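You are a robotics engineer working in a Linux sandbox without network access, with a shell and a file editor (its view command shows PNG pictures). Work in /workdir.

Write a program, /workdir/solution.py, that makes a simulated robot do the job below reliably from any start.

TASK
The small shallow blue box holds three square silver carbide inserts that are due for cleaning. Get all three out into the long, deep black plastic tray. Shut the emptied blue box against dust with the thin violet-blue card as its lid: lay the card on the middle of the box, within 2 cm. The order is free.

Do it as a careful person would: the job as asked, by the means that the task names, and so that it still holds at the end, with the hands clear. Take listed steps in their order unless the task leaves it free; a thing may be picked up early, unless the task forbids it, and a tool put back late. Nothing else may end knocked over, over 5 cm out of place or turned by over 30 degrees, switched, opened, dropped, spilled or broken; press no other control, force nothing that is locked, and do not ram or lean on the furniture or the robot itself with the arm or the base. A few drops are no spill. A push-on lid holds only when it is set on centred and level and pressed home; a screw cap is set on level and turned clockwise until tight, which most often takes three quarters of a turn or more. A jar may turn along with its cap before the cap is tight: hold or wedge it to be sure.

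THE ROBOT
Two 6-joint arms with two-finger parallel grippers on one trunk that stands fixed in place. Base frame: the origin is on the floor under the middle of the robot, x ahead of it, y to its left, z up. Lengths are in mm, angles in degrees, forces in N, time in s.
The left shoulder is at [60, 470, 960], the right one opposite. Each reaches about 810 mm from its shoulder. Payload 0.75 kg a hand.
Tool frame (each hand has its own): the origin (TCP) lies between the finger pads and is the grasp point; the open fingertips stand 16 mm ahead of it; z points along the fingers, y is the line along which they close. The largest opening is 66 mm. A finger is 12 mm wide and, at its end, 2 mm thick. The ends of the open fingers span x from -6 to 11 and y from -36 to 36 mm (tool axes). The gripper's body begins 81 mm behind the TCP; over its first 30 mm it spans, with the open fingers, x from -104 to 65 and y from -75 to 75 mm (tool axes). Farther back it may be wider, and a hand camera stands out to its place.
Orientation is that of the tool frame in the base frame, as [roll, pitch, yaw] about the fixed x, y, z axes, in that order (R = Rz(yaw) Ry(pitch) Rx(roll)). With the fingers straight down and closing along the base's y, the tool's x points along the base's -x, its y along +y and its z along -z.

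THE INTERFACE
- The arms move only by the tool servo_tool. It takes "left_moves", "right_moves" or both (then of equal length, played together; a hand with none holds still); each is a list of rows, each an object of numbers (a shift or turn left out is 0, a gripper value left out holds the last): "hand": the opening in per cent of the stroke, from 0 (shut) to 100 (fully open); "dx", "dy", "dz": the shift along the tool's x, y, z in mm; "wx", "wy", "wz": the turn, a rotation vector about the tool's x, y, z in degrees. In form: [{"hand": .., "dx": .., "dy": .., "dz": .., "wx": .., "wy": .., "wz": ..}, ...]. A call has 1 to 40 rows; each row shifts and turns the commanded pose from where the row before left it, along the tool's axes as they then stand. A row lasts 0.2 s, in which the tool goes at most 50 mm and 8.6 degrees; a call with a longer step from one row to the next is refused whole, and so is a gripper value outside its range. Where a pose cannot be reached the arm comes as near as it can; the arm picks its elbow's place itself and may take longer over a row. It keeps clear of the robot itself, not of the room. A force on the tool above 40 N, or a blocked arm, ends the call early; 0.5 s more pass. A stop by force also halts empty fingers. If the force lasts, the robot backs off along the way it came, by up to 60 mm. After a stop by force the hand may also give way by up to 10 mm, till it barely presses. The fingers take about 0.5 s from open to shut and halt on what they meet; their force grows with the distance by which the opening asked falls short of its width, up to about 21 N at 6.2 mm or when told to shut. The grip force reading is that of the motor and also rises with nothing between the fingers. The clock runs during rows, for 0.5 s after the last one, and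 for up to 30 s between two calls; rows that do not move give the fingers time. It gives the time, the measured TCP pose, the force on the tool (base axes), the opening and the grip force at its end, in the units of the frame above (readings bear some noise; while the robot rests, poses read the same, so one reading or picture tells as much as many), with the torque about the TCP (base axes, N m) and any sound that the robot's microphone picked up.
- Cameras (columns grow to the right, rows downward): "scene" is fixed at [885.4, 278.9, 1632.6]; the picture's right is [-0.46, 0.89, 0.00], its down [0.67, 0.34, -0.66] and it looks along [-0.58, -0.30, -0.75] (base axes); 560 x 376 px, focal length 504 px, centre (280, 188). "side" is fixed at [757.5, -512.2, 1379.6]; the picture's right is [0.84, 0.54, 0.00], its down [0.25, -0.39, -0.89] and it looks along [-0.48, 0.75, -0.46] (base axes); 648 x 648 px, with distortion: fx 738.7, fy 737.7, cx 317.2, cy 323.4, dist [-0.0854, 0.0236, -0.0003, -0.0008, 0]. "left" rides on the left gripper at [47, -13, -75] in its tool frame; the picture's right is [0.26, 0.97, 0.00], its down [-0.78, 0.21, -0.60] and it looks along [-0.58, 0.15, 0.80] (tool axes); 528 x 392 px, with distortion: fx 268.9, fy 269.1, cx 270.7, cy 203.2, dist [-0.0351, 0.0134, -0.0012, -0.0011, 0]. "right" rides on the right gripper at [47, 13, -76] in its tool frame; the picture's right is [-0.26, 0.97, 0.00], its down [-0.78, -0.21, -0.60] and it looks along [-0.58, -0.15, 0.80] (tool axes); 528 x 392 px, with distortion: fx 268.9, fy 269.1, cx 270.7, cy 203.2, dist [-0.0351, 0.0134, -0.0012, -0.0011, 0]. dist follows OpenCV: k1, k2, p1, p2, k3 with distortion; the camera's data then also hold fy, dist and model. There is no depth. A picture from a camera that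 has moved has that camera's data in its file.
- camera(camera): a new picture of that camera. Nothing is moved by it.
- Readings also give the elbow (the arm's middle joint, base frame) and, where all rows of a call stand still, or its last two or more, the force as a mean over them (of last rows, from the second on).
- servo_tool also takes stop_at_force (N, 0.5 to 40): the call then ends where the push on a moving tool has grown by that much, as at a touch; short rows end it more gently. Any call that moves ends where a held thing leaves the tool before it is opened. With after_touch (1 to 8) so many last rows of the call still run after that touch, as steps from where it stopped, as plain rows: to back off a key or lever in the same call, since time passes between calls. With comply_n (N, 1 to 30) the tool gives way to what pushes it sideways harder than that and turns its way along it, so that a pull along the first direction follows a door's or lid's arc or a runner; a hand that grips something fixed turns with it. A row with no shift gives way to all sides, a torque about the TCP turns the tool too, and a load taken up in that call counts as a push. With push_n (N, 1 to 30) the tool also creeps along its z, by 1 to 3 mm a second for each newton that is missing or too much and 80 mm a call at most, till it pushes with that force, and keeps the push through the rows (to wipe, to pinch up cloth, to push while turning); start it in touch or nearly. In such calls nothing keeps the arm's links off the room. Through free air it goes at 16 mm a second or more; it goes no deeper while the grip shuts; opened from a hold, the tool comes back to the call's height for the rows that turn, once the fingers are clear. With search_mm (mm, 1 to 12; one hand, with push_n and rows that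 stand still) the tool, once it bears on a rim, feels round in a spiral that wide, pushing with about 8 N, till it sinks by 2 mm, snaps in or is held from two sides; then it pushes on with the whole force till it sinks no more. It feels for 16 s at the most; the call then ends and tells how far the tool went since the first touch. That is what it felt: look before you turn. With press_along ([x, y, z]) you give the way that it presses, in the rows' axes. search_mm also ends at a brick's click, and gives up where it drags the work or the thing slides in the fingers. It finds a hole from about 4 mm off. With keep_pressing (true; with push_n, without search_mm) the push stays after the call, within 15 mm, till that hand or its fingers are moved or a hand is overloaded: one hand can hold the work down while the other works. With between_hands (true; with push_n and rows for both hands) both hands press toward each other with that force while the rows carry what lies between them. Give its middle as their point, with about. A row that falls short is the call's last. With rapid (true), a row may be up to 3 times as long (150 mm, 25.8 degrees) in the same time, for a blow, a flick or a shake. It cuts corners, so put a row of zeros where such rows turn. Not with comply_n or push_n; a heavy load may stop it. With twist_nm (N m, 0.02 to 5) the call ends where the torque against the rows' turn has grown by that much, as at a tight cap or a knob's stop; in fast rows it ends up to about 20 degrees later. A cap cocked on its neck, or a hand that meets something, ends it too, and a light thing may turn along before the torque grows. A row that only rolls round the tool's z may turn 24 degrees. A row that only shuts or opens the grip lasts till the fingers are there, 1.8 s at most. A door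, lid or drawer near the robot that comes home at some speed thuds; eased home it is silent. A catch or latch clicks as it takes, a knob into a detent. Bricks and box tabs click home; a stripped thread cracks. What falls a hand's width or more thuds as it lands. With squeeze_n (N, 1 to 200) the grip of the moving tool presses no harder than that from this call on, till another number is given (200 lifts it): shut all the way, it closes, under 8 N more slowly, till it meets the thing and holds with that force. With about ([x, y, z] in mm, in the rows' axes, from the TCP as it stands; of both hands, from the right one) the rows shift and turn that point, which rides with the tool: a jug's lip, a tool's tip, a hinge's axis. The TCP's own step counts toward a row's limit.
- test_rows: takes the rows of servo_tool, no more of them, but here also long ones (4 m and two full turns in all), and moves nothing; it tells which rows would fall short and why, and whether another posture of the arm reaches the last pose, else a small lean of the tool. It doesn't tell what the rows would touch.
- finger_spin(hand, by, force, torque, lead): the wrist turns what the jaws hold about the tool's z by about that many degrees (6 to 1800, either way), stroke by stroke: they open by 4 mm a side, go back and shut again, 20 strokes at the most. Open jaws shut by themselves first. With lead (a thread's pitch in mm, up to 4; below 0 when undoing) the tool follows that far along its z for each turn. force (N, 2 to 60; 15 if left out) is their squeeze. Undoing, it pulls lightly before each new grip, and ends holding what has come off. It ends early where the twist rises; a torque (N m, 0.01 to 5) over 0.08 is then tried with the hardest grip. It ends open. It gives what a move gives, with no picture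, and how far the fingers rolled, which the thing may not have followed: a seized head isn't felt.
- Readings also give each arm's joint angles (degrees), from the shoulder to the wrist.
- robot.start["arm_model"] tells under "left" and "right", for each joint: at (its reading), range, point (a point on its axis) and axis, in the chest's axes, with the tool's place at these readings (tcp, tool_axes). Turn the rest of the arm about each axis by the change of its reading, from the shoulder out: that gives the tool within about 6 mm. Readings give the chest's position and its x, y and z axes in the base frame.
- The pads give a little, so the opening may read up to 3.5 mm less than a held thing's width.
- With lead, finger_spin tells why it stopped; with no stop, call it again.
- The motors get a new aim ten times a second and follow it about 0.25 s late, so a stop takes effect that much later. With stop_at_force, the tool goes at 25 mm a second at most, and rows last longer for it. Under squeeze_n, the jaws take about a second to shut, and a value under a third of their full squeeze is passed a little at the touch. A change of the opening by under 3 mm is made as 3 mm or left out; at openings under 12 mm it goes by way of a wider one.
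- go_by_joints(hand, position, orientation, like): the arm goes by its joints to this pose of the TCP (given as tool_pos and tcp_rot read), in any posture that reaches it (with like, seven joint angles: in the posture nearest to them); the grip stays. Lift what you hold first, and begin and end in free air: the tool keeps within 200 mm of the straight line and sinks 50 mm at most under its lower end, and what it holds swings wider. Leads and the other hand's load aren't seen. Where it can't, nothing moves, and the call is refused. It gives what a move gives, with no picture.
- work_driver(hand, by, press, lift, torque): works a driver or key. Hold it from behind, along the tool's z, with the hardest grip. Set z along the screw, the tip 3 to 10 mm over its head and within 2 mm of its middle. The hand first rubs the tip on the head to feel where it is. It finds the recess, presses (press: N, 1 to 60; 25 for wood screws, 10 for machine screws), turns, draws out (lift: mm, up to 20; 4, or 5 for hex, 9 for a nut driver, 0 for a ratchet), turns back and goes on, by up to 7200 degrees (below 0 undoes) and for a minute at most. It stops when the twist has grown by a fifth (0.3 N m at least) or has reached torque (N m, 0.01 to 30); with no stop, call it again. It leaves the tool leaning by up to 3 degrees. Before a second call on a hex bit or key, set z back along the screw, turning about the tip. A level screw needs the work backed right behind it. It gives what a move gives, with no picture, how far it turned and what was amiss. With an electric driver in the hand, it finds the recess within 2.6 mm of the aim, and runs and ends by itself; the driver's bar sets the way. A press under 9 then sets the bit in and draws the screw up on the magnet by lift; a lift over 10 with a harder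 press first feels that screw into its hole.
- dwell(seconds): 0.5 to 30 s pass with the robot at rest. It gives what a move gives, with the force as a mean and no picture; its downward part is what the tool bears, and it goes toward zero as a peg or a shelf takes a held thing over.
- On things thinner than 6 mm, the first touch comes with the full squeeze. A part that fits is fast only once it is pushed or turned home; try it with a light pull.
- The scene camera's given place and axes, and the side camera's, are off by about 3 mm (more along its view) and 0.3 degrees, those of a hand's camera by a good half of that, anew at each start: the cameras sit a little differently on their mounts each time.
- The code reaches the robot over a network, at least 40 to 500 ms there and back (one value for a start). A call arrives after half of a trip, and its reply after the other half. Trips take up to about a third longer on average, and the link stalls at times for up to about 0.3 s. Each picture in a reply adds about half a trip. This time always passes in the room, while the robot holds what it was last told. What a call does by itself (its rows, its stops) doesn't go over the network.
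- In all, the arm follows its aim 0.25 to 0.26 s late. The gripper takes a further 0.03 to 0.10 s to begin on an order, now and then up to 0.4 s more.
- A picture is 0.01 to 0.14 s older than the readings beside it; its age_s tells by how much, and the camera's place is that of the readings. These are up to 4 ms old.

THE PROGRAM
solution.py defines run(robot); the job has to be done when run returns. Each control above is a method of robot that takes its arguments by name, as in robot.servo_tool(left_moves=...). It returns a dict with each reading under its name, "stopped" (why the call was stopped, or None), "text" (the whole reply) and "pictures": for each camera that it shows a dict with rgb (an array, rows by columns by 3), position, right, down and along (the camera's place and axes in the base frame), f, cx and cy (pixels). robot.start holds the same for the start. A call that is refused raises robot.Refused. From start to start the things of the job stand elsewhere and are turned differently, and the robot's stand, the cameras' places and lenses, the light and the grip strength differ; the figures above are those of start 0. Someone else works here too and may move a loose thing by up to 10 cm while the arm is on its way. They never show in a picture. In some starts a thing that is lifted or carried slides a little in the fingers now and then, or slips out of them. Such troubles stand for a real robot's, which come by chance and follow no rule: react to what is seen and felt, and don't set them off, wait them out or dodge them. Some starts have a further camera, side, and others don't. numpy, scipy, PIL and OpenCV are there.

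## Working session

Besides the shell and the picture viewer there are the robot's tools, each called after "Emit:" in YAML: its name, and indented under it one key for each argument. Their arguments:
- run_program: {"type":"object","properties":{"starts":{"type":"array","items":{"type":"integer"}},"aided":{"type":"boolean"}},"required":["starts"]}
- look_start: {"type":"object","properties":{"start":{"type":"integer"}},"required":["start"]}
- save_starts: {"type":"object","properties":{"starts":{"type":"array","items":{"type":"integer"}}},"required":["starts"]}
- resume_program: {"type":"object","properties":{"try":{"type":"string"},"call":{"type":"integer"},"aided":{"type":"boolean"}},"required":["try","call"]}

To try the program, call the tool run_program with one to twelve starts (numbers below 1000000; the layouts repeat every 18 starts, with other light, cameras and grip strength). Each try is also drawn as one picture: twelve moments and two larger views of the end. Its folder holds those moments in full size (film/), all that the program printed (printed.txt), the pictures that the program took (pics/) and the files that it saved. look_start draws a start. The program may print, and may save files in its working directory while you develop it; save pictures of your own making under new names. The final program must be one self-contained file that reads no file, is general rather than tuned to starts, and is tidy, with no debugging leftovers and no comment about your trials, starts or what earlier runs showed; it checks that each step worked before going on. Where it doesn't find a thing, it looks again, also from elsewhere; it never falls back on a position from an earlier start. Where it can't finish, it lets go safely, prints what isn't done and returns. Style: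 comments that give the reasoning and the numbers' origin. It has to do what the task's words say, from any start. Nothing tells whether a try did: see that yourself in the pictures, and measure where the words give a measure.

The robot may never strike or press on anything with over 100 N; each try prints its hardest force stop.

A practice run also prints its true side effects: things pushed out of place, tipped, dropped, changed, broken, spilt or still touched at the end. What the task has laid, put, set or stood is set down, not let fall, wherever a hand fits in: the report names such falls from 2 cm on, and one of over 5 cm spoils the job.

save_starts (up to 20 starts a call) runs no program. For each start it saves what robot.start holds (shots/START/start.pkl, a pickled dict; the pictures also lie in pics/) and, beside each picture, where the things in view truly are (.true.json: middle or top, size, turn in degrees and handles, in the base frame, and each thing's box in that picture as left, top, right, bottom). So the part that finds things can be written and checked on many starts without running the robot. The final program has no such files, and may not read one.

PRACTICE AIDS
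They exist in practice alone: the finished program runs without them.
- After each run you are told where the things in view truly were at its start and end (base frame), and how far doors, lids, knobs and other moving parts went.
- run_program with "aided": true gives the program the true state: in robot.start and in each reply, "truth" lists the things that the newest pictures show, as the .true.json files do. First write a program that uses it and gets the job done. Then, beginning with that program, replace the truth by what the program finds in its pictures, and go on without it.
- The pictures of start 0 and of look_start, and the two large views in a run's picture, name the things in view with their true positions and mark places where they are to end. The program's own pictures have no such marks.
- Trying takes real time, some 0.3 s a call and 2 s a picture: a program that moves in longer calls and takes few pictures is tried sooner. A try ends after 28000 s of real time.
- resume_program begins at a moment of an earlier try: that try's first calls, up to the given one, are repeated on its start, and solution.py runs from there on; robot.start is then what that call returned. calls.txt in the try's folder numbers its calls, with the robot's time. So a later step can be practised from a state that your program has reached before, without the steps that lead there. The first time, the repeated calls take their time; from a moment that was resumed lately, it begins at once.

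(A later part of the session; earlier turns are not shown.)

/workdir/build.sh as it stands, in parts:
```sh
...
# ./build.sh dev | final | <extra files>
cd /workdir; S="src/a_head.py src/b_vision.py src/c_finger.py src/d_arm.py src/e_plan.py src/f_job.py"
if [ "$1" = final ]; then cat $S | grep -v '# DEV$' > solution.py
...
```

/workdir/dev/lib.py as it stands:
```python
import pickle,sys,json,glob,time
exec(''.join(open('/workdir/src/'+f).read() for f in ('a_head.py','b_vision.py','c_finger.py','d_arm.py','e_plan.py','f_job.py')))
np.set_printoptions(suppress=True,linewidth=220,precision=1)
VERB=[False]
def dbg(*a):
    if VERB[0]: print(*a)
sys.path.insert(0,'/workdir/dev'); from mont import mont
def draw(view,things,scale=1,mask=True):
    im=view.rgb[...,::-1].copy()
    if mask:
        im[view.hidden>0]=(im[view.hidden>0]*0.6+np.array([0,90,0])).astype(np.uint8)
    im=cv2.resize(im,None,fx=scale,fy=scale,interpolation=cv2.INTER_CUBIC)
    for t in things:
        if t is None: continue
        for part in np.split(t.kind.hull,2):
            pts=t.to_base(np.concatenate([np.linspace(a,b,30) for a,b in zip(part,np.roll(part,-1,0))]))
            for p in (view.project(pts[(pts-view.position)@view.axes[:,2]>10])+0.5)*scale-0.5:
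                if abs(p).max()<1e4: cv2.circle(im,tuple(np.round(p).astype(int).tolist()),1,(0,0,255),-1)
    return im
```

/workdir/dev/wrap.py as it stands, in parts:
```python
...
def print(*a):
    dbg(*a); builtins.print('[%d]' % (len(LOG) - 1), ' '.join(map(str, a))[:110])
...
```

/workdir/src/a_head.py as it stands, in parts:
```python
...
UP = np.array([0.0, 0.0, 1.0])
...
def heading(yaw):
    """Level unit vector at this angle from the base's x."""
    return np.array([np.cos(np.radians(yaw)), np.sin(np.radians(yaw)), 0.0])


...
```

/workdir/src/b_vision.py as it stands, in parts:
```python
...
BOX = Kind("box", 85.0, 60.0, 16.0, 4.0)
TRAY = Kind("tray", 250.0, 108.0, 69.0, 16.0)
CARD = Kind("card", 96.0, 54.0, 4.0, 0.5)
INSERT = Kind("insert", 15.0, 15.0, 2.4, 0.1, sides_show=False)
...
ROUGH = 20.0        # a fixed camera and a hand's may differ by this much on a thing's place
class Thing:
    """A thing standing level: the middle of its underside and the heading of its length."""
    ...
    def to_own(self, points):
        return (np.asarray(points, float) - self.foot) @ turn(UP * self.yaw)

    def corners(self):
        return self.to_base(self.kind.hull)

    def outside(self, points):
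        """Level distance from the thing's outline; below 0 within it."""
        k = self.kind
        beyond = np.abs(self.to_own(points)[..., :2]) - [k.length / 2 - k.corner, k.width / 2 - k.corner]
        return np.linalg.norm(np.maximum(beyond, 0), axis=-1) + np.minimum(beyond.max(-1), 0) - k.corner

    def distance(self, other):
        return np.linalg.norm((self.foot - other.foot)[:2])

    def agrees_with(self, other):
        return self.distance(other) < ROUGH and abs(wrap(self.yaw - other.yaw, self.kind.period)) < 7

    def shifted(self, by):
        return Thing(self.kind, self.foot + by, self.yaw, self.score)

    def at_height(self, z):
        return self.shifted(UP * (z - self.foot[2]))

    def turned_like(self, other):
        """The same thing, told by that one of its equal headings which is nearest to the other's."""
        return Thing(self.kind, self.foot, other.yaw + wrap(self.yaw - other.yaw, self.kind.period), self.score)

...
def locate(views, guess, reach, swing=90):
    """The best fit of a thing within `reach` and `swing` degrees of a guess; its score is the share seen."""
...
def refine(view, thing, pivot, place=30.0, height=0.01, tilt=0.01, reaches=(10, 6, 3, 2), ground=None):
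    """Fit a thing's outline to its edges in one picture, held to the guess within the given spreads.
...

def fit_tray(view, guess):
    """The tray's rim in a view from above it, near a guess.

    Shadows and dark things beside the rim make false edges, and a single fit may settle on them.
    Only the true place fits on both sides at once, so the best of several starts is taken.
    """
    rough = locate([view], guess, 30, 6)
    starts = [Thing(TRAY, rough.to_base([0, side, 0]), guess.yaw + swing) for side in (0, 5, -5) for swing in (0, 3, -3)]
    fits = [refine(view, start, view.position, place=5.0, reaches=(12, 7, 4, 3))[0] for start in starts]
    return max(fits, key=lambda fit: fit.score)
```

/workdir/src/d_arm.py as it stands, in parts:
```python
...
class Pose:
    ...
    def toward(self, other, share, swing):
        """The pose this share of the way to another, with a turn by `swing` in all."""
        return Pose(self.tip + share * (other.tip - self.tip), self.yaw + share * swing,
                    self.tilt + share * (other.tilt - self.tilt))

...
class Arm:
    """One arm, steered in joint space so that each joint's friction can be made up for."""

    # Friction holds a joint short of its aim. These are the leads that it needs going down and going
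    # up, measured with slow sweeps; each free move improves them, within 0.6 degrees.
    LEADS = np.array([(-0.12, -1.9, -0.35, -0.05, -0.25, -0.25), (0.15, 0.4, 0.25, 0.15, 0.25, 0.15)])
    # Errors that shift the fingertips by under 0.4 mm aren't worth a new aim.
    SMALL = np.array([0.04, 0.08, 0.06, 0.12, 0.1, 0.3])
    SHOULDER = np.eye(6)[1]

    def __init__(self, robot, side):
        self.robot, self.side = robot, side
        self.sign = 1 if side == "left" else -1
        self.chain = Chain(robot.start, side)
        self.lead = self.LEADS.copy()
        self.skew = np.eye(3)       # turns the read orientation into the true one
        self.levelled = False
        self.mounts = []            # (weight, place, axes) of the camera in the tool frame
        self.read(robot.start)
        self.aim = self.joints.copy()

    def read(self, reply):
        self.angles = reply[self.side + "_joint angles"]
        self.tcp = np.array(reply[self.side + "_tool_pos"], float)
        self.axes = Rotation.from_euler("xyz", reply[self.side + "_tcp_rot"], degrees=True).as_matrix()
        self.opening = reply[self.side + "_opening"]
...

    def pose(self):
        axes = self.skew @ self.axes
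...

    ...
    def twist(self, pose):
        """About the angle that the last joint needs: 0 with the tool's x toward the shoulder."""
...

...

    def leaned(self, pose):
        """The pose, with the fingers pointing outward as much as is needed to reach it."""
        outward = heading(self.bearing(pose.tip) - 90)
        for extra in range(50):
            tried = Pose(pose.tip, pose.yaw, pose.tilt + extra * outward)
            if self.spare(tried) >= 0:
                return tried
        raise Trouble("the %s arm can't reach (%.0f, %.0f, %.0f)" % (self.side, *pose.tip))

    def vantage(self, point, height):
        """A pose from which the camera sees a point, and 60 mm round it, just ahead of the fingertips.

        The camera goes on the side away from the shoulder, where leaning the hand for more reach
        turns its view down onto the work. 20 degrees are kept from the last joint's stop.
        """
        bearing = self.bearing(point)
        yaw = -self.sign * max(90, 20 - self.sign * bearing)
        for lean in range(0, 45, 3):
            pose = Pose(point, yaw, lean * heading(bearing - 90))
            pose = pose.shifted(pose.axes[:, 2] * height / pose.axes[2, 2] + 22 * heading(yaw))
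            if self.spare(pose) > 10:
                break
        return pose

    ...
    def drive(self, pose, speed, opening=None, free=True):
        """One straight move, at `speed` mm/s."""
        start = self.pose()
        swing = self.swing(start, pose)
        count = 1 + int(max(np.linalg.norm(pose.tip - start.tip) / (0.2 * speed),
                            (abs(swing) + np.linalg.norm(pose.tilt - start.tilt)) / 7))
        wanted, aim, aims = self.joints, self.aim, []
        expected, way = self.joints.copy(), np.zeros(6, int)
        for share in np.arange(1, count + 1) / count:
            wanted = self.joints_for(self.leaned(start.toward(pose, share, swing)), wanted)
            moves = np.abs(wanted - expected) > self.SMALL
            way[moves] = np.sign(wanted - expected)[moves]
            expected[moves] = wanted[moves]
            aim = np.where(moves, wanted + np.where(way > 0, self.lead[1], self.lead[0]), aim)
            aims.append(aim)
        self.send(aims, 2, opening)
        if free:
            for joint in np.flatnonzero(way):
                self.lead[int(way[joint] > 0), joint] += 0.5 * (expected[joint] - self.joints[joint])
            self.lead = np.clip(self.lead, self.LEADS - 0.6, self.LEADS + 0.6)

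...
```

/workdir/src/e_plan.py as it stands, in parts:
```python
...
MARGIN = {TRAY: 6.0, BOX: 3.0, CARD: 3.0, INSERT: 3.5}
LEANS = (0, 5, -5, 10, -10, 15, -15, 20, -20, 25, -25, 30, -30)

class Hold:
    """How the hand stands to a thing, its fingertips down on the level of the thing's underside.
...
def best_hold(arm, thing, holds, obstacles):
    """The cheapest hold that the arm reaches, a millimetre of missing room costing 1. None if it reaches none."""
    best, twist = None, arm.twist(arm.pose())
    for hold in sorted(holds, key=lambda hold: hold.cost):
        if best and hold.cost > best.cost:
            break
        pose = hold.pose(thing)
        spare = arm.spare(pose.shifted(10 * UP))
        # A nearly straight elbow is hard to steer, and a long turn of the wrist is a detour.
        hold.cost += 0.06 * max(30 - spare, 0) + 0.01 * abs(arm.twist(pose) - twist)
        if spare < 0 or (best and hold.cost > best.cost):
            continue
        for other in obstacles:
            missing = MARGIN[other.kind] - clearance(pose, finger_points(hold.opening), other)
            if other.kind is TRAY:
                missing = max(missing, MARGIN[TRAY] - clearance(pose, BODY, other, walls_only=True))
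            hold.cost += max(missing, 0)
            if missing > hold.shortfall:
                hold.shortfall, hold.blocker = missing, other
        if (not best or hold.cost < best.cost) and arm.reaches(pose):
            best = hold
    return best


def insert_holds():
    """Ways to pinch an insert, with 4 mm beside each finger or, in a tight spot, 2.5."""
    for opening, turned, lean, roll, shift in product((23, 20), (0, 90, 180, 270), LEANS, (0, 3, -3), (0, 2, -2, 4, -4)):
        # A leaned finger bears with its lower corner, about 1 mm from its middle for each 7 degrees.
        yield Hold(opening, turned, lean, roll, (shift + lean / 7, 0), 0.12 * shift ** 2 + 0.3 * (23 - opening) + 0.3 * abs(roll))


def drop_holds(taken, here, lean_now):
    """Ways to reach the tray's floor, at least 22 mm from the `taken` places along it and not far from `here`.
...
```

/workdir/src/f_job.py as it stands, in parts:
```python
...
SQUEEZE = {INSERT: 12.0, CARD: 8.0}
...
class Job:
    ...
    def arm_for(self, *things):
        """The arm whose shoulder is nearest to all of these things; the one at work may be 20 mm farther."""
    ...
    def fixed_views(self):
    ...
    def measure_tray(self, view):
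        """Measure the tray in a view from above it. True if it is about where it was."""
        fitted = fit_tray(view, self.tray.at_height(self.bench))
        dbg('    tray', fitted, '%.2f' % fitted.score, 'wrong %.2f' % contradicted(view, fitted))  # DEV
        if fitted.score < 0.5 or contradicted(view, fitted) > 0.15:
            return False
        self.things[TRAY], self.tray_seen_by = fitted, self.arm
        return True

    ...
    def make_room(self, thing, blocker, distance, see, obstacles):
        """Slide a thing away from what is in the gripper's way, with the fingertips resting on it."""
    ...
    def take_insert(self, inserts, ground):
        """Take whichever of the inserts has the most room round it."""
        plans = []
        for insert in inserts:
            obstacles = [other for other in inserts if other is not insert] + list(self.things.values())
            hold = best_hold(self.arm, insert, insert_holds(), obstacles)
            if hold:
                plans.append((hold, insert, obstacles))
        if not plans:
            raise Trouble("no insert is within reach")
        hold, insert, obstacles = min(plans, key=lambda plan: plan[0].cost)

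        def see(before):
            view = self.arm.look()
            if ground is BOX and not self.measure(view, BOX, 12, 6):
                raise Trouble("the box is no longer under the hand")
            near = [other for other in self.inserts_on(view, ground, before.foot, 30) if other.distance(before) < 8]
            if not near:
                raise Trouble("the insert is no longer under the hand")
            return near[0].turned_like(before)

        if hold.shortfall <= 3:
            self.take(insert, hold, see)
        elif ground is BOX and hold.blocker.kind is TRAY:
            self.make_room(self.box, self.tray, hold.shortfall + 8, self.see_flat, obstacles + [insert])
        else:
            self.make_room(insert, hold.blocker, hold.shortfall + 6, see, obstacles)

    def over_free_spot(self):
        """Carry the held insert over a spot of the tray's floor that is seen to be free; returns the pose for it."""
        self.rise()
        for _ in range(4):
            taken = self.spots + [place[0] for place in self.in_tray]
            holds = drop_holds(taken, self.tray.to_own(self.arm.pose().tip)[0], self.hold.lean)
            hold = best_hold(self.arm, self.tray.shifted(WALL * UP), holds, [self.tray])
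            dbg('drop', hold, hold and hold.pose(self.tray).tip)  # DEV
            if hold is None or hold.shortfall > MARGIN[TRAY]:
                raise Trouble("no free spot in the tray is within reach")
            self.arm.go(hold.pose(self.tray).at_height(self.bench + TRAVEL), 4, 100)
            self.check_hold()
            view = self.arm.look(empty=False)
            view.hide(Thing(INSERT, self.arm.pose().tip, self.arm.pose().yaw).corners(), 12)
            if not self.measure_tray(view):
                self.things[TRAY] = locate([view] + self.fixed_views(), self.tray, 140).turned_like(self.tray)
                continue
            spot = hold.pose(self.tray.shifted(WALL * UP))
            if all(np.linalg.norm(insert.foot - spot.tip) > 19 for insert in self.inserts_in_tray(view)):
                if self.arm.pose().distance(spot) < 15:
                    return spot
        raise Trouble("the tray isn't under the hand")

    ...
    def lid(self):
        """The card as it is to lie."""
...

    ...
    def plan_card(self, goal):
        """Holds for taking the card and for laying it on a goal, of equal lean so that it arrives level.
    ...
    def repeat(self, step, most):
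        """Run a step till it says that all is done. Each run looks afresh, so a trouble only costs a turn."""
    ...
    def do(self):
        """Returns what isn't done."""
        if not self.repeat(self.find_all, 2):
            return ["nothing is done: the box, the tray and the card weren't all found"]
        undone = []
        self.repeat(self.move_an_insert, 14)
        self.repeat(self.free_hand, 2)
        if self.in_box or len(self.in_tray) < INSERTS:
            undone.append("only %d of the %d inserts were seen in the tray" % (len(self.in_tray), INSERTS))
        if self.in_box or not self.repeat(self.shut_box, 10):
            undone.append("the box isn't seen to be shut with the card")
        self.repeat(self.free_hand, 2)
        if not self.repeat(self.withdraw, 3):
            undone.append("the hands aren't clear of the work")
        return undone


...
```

```bash
cd /workdir && python3 - <<'E'
def sub(path, old, new):
    s=open(path).read(); assert s.count(old)==1,(path,old,s.count(old)); open(path,'w').write(s.replace(old,new))
b='src/b_vision.py'; d='src/d_arm.py'; e='src/e_plan.py'; f='src/f_job.py'
sub(b,'''def fit_tray(view, guess):
    """The tray's rim in a view from above it, near a guess.
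''','''def fit_tray(view, guess, pivot):
    """The tray's rim in a view from above it, near a guess.
''')
sub(b,'''    fits = [refine(view, start, view.position, place=5.0, reaches=(12, 7, 4, 3))[0] for start in starts]
    return max(fits, key=lambda fit: fit.score)
''','''    # From so near, the hand's own errors of height and tilt show, and the fit must allow for them.
    fits = [refine(view, start, pivot, place=5.0, height=4.0, tilt=0.7, reaches=(12, 7, 4, 3))[0] for start in starts]
    return max(fits, key=lambda fit: fit.score).at_height(guess.foot[2])
''')
sub(f,'fit_tray(view, self.tray.at_height(self.bench))','fit_tray(view, self.tray.at_height(self.bench), self.arm.tcp)')
sub(f,'''            if not self.measure_tray(view):
                self.things[TRAY] = locate([view] + self.fixed_views(), self.tray, 140).turned_like(self.tray)
                continue
''','''            # Where too little of the rim shows to measure it, it will do that all cameras see the tray in its place.
            if not self.measure_tray(view):
                seen = locate([view] + self.fixed_views(), self.tray, 140).turned_like(self.tray)
                dbg('    relocated', seen, round(seen.score, 2))  # DEV
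                if seen.distance(self.tray) > ROUGH / 2 or not seen.agrees_with(self.tray):
                    self.things[TRAY], self.tray_seen_by = seen, None
                    continue
''')
# elbow
sub(d,'''    SHOULDER = np.eye(6)[1]
''','''    SHOULDER = np.eye(6)[1]
    # The straighter the elbow, the more of the joints' friction shows as force; under 40 degrees that
    # alone can pass the 40 N that stop a move. This much spare reach keeps it bent by 45.
    EASY = 30.0
''')
sub(d,'''    def leaned(self, pose):
        """The pose, with the fingers pointing outward as much as is needed to reach it."""''','''    def leaned(self, pose, spare):
        """The pose, with the fingers pointing outward as much as is needed to reach it with this much to spare."""''')
sub(d,"            if self.spare(tried) >= 0:","            if self.spare(tried) >= spare:")
sub(d,"            if self.spare(pose) > 10:","            if self.spare(pose) > self.EASY:")
sub(d,'''        wanted, aim, aims = self.joints, self.aim, []
''','''        spare = np.clip(min(self.spare(start), self.spare(pose)) - 1, 0, self.EASY)
        wanted, aim, aims = self.joints, self.aim, []
''')
sub(d,"self.leaned(start.toward(pose, share, swing))","self.leaned(start.toward(pose, share, swing), spare)")
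sub(e,'''        spare = arm.spare(pose.shifted(10 * UP))
        # A nearly straight elbow is hard to steer, and a long turn of the wrist is a detour.
        hold.cost += 0.06 * max(30 - spare, 0) + 0.01 * abs(arm.twist(pose) - twist)
''','''        # The hand comes down from above, where it is farther from the shoulder.
        spare = arm.spare(pose.shifted(50 * UP))
        # A nearly straight elbow is to be avoided, and a long turn of the wrist is a detour.
        hold.cost += 0.006 * max(arm.EASY - spare, 0) ** 2 + 0.01 * abs(arm.twist(pose) - twist)
''')
sub(e,"LEANS = (0, 5, -5, 10, -10, 15, -15, 20, -20, 25, -25, 30, -30)","LEANS = range(-35, 36, 5)")
sub(e,'''    """Ways to pinch an insert, with 4 mm beside each finger or, in a tight spot, 2.5."""
    for opening, turned, lean, roll, shift in product((23, 20), (0, 90, 180, 270), LEANS, (0, 3, -3), (0, 2, -2, 4, -4)):
        # A leaned finger bears with its lower corner, about 1 mm from its middle for each 7 degrees.
        yield Hold(opening, turned, lean, roll, (shift + lean / 7, 0), 0.12 * shift ** 2 + 0.3 * (23 - opening) + 0.3 * abs(roll))
''','''    """Ways to pinch an insert: by two sides, with 4 mm beside each finger. A tight spot may call for 2.5, or for its corners."""
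    for gap, turned, lean, roll, shift in product((4, 2.5), np.arange(0, 360, 22.5), LEANS, (0, 3, -3), (0, 2, -2, 4, -4)):
        span = INSERT.width * np.abs(heading(turned)).sum()
        cost = 0.12 * shift ** 2 + 0.6 * (4 - gap) + 0.3 * abs(roll) + 0.5 * (span - INSERT.width)
        # A leaned finger bears with its lower corner, about 1 mm from its middle for each 7 degrees.
        yield Hold(round(span + 2 * gap), turned, lean, roll, (shift + lean / 7, 0), cost)
''')
sub(f,'''        else:
            self.make_room(insert, hold.blocker, hold.shortfall + 6, see, obstacles)
''','''        elif ground is None and self.box.outside(insert.foot) < 25:
            self.make_room(self.box, insert, hold.shortfall + 10, self.see_flat, obstacles + [insert])
        else:
            self.make_room(insert, hold.blocker, hold.shortfall + 6, see, obstacles)
''')
sub(f,"self.repeat(self.move_an_insert, 14)","self.repeat(self.move_an_insert, 20)")
sub(f,"self.repeat(self.shut_box, 10)","self.repeat(self.shut_box, 14)")
E
cat > dev/inject.py <<'E'


# ---- practice only: let held inserts fall at random points of the way
class Inject:
    def __init__(self, robot):
        self._r = robot; self.start = robot.start; self.Refused = robot.Refused
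        self.rng = np.random.default_rng(int(abs(robot.start['left_tool_pos'][0]) * 10 + robot.start['pictures']['scene']['rgb'].mean() * 1000) + SEED)
        self.left = None; self.count = 0
    def __getattr__(self, name):
        return getattr(self._r, name)
    def servo_tool(self, **k):
        key = 'left_moves' if 'left_moves' in k else 'right_moves'; rows = k[key]
        if self.left is not None and 'hand' in rows[0]: self.left = None
        if self.left is not None:
            for i, row in enumerate(rows):
                self.left -= np.linalg.norm([row.get(a, 0) for a in ('dx', 'dy', 'dz')])
                if self.left < 0:
                    rows = [dict(r) for r in rows] + [{'dx': 0.0} for _ in range(max(0, i + 6 - len(rows)))]
                    rows[i]['hand'] = 45.0; rows[i + 3]['hand'] = 0.0
                    k[key] = rows; self.left = None; self.count += 1; dbg('INJECT')
                    break
        r = self._r.servo_tool(**k)
        if k.get('squeeze_n') == SQUEEZE[INSERT] and self.count < 4 and self.rng.random() < 0.8:
            self.left = self.rng.uniform(50, 200)
        return r
SEED = 0
_job = run
def run(robot):
    _job(Inject(robot))
E
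cat > dev/tplan.py <<'E'
exec(open('/workdir/dev/lib.py').read())
for s in range(18):
    d=pickle.load(open(f'shots/{s}/start.pkl','rb')); T={}
    for f in glob.glob(f'shots/{s}/pics/*.true.json'):
        for t in json.load(open(f))['things']: T.setdefault(t['name'],t)
    class R: start=d
    J=Job(R); mk=lambda k,n,y=0:Thing(k,T[n]['centre'][:2]+[880],T[n]['yaw']+y)
    J.things={BOX:mk(BOX,'insert tray'),TRAY:mk(TRAY,'green wet grinder trough',90),CARD:mk(CARD,'diamond hone card')}
    J.arm=J.arm_for(J.box,J.tray); J.arm.pose=lambda:J.arm.vantage(J.box.foot,100); t0=time.time()
    ins=[Thing(INSERT,J.box.foot+[x,y,4],0) for x,y in((0,-24),(0,0),(5,15))]
    out=[]; sh=lambda h,t:'%g/%g/%g c%.1f s%.1f sp%.0f'%(h.turned,h.lean,h.roll,h.cost,h.shortfall,J.arm.spare(h.pose(t))) if h else None
    while ins:
        pl=[(best_hold(J.arm,i,insert_holds(),[o for o in ins if o is not i]+list(J.things.values())),i) for i in ins]
        h,i=min(pl,key=lambda p:p[0].cost); ins.remove(i); J.hold=h
        dh=best_hold(J.arm,J.tray.shifted(4*UP),drop_holds([p[0] for p in J.in_tray],J.tray.to_own(i.foot)[0],h.lean),[J.tray]); sp=J.tray.to_own(dh.pose(J.tray).tip); J.in_tray.append(sp)
        out.append(sh(h,i)+' > '+sh(dh,J.tray))
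    side=J.arm.side
    J.arm=J.arm_for(J.box,J.card); J.arm.pose=lambda:J.arm.vantage(J.box.foot,100); a,b=J.plan_card(J.lid())
    print(s,side[0],' | '.join(out),'|',J.arm.side[0],sh(a,J.card),'>',sh(b,J.lid()),'%.1fs'%(time.time()-t0))
E
python3 dev/tplan.py
```

```text
0 l 270/15/0 c1.3 s0.0 sp34 > 180/20/14 c8.9 s2.6 sp24 | 270/15/0 c1.4 s0.6 sp41 > 180/5/20 c12.7 s3.2 sp17 | 270/25/0 c1.9 s0.0 sp44 > 180/30/14 c13.8 s7.3 sp31 | l 0/20/0 c1.4 s0.0 sp78 > 0/20/0 c1.2 s0.0 sp45 2.8s
1 l 270/5/0 c0.1 s0.0 sp48 > 180/5/0 c1.0 s0.0 sp44 | 270/0/0 c0.5 s0.0 sp51 > 180/10/7 c1.5 s0.0 sp44 | 270/0/0 c0.7 s0.6 sp62 > 180/-10/7 c2.8 s0.0 sp40 | l 0/0/0 c0.3 s0.0 sp155 > 0/0/0 c0.0 s0.0 sp50 0.8s
2 r 90/0/0 c0.0 s0.0 sp170 > 0/0/0 c0.2 s0.0 sp95 | 90/0/0 c0.5 s0.0 sp152 > 0/0/0 c0.2 s0.0 sp73 | 90/0/0 c0.6 s0.6 sp136 > 0/0/0 c0.3 s0.0 sp51 | r 180/0/0 c0.1 s0.0 sp70 > 180/0/0 c0.0 s0.0 sp147 0.7s
3 r 90/5/0 c0.1 s0.0 sp50 > 0/-15/7 c5.3 s0.0 sp32 | 90/10/0 c1.0 s0.3 sp47 > 0/-25/7 c8.0 s0.0 sp25 | 90/15/0 c1.3 s0.6 sp45 > 0/5/20 c9.3 s0.0 sp25 | l 0/20/0 c1.4 s0.0 sp123 > 0/20/0 c1.3 s0.0 sp42 3.1s
4 l 270/5/0 c0.1 s0.0 sp48 > 0/5/0 c1.0 s0.0 sp46 | 270/0/0 c0.5 s0.0 sp51 > 0/0/0 c1.0 s0.0 sp54 | 270/0/0 c0.7 s0.6 sp62 > 0/0/0 c1.2 s0.0 sp72 | l 0/5/0 c0.2 s0.0 sp213 > 0/5/0 c7.2 s7.1 sp64 0.5s
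5 l 270/15/0 c1.3 s0.0 sp34 > 0/15/7 c2.3 s0.0 sp43 | 270/15/0 c1.4 s0.6 sp41 > 0/15/14 c3.2 s0.0 sp41 | 270/25/0 c1.9 s0.0 sp44 > 0/-5/14 c5.9 s0.0 sp34 | l 180/15/0 c18.3 s15.6 sp46 > 0/15/0 c1.7 s0.0 sp32 1.5s
6 r 90/5/0 c0.1 s0.0 sp50 > 0/15/-7 c2.7 s0.1 sp37 | 90/10/0 c1.0 s0.3 sp47 > 0/20/-7 c3.7 s0.0 sp34 | 90/15/0 c1.3 s0.6 sp45 > 0/-5/-20 c7.6 s0.0 sp26 | l 0/20/0 c1.4 s0.0 sp69 > 0/20/0 c1.3 s0.0 sp42 1.8s
7 r 90/0/0 c0.0 s0.0 sp103 > 0/0/0 c0.4 s0.0 sp47 | 90/0/0 c0.5 s0.0 sp86 > 0/5/0 c0.9 s0.0 sp39 | 90/0/0 c0.6 s0.6 sp70 > 0/-5/0 c1.3 s0.0 sp55 | l 0/25/0 c2.1 s0.0 sp191 > 0/25/0 c1.9 s0.0 sp45 0.7s
8 r 90/0/0 c0.0 s0.0 sp64 > 180/0/0 c0.8 s0.0 sp43 | 90/0/0 c0.5 s0.0 sp46 > 180/5/-7 c1.3 s0.0 sp44 | 90/5/0 c0.7 s0.6 sp45 > 180/10/-7 c1.9 s0.0 sp39 | l 0/10/0 c0.4 s0.0 sp197 > 0/10/0 c8.2 s7.7 sp39 0.8s
9 l 270/15/0 c0.7 s0.0 sp49 > 180/15/7 c2.1 s0.0 sp39 | 270/15/0 c0.7 s0.0 sp67 > 180/20/7 c3.0 s0.0 sp40 | 270/5/0 c0.7 s0.6 sp47 > 180/-5/20 c5.7 s0.0 sp33 | l 0/10/0 c0.6 s0.0 sp115 > 0/10/0 c0.3 s0.0 sp50 1.4s
10 r 90/5/0 c0.1 s0.0 sp50 > 0/15/-7 c2.7 s0.1 sp37 | 90/10/0 c1.0 s0.3 sp47 > 0/20/-7 c3.7 s0.0 sp34 | 90/15/0 c1.3 s0.6 sp46 > 0/-5/-20 c7.5 s0.0 sp26 | l 0/20/0 c1.3 s0.0 sp141 > 0/20/0 c1.3 s0.0 sp42 1.8s
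11 r 90/5/0 c0.1 s0.0 sp50 > 0/15/-7 c2.7 s0.1 sp37 | 90/10/0 c1.0 s0.3 sp47 > 0/20/-7 c3.7 s0.0 sp34 | 90/15/0 c1.3 s0.6 sp45 > 0/-5/-20 c7.5 s0.0 sp26 | l 0/20/0 c1.3 s0.0 sp188 > 0/20/0 c1.3 s0.0 sp42 1.8s
12 r 90/0/0 c0.0 s0.0 sp73 > 0/5/-7 c1.2 s0.0 sp44 | 90/0/0 c0.5 s0.0 sp57 > 0/10/-7 c1.9 s0.0 sp41 | 90/5/0 c0.7 s0.6 sp55 > 0/10/-14 c3.2 s0.0 sp35 | l 0/30/0 c2.9 s0.0 sp44 > 0/30/0 c3.4 s0.0 sp32 0.9s
13 l 270/15/0 c0.7 s0.0 sp49 > 180/15/7 c2.1 s0.0 sp43 | 270/15/0 c0.7 s0.0 sp67 > 180/20/7 c2.9 s0.0 sp41 | 270/5/0 c0.7 s0.6 sp47 > 180/-5/14 c4.7 s0.0 sp32 | l 0/10/0 c0.4 s0.0 sp149 > 0/10/0 c0.3 s0.0 sp50 1.2s
14 l 270/5/0 c0.1 s0.0 sp48 > 180/5/0 c1.1 s0.0 sp44 | 270/0/0 c0.5 s0.0 sp51 > 180/0/0 c1.1 s0.0 sp52 | 270/0/0 c0.7 s0.6 sp62 > 180/10/7 c1.5 s0.0 sp45 | l 0/0/0 c0.2 s0.0 sp238 > 0/0/0 c0.0 s0.0 sp49 0.7s
15 l 270/15/0 c0.7 s0.0 sp49 > 180/15/7 c2.2 s0.0 sp39 | 270/15/0 c0.7 s0.0 sp67 > 180/20/7 c3.0 s0.0 sp40 | 270/5/0 c0.7 s0.6 sp47 > 180/-5/20 c5.7 s0.0 sp33 | l 0/10/0 c0.6 s0.0 sp71 > 0/10/0 c0.3 s0.0 sp50 1.3s
16 r 90/15/0 c0.7 s0.0 sp44 > 0/20/-14 c10.1 s2.6 sp18 | 90/15/-3 c2.9 s0.5 sp36 > 0/35/-14 c14.4 s7.0 sp35 | 90/20/-3 c2.7 s0.1 sp34 > 0/10/-20 c15.2 s6.9 sp22 | l 0/30/0 c2.9 s0.0 sp54 > 0/30/0 c2.9 s0.0 sp37 3.1s
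17 r 90/5/0 c0.1 s0.0 sp50 > 180/15/-7 c2.0 s0.0 sp41 | 90/10/0 c1.0 s0.3 sp47 > 180/20/-7 c3.0 s0.0 sp39 | 90/10/-3 c1.5 s0.0 sp38 > 180/-5/-20 c5.9 s0.0 sp35 | l 0/20/0 c1.5 s0.0 sp79 > 0/20/0 c15.3 s14.1 sp42 1.6s
```

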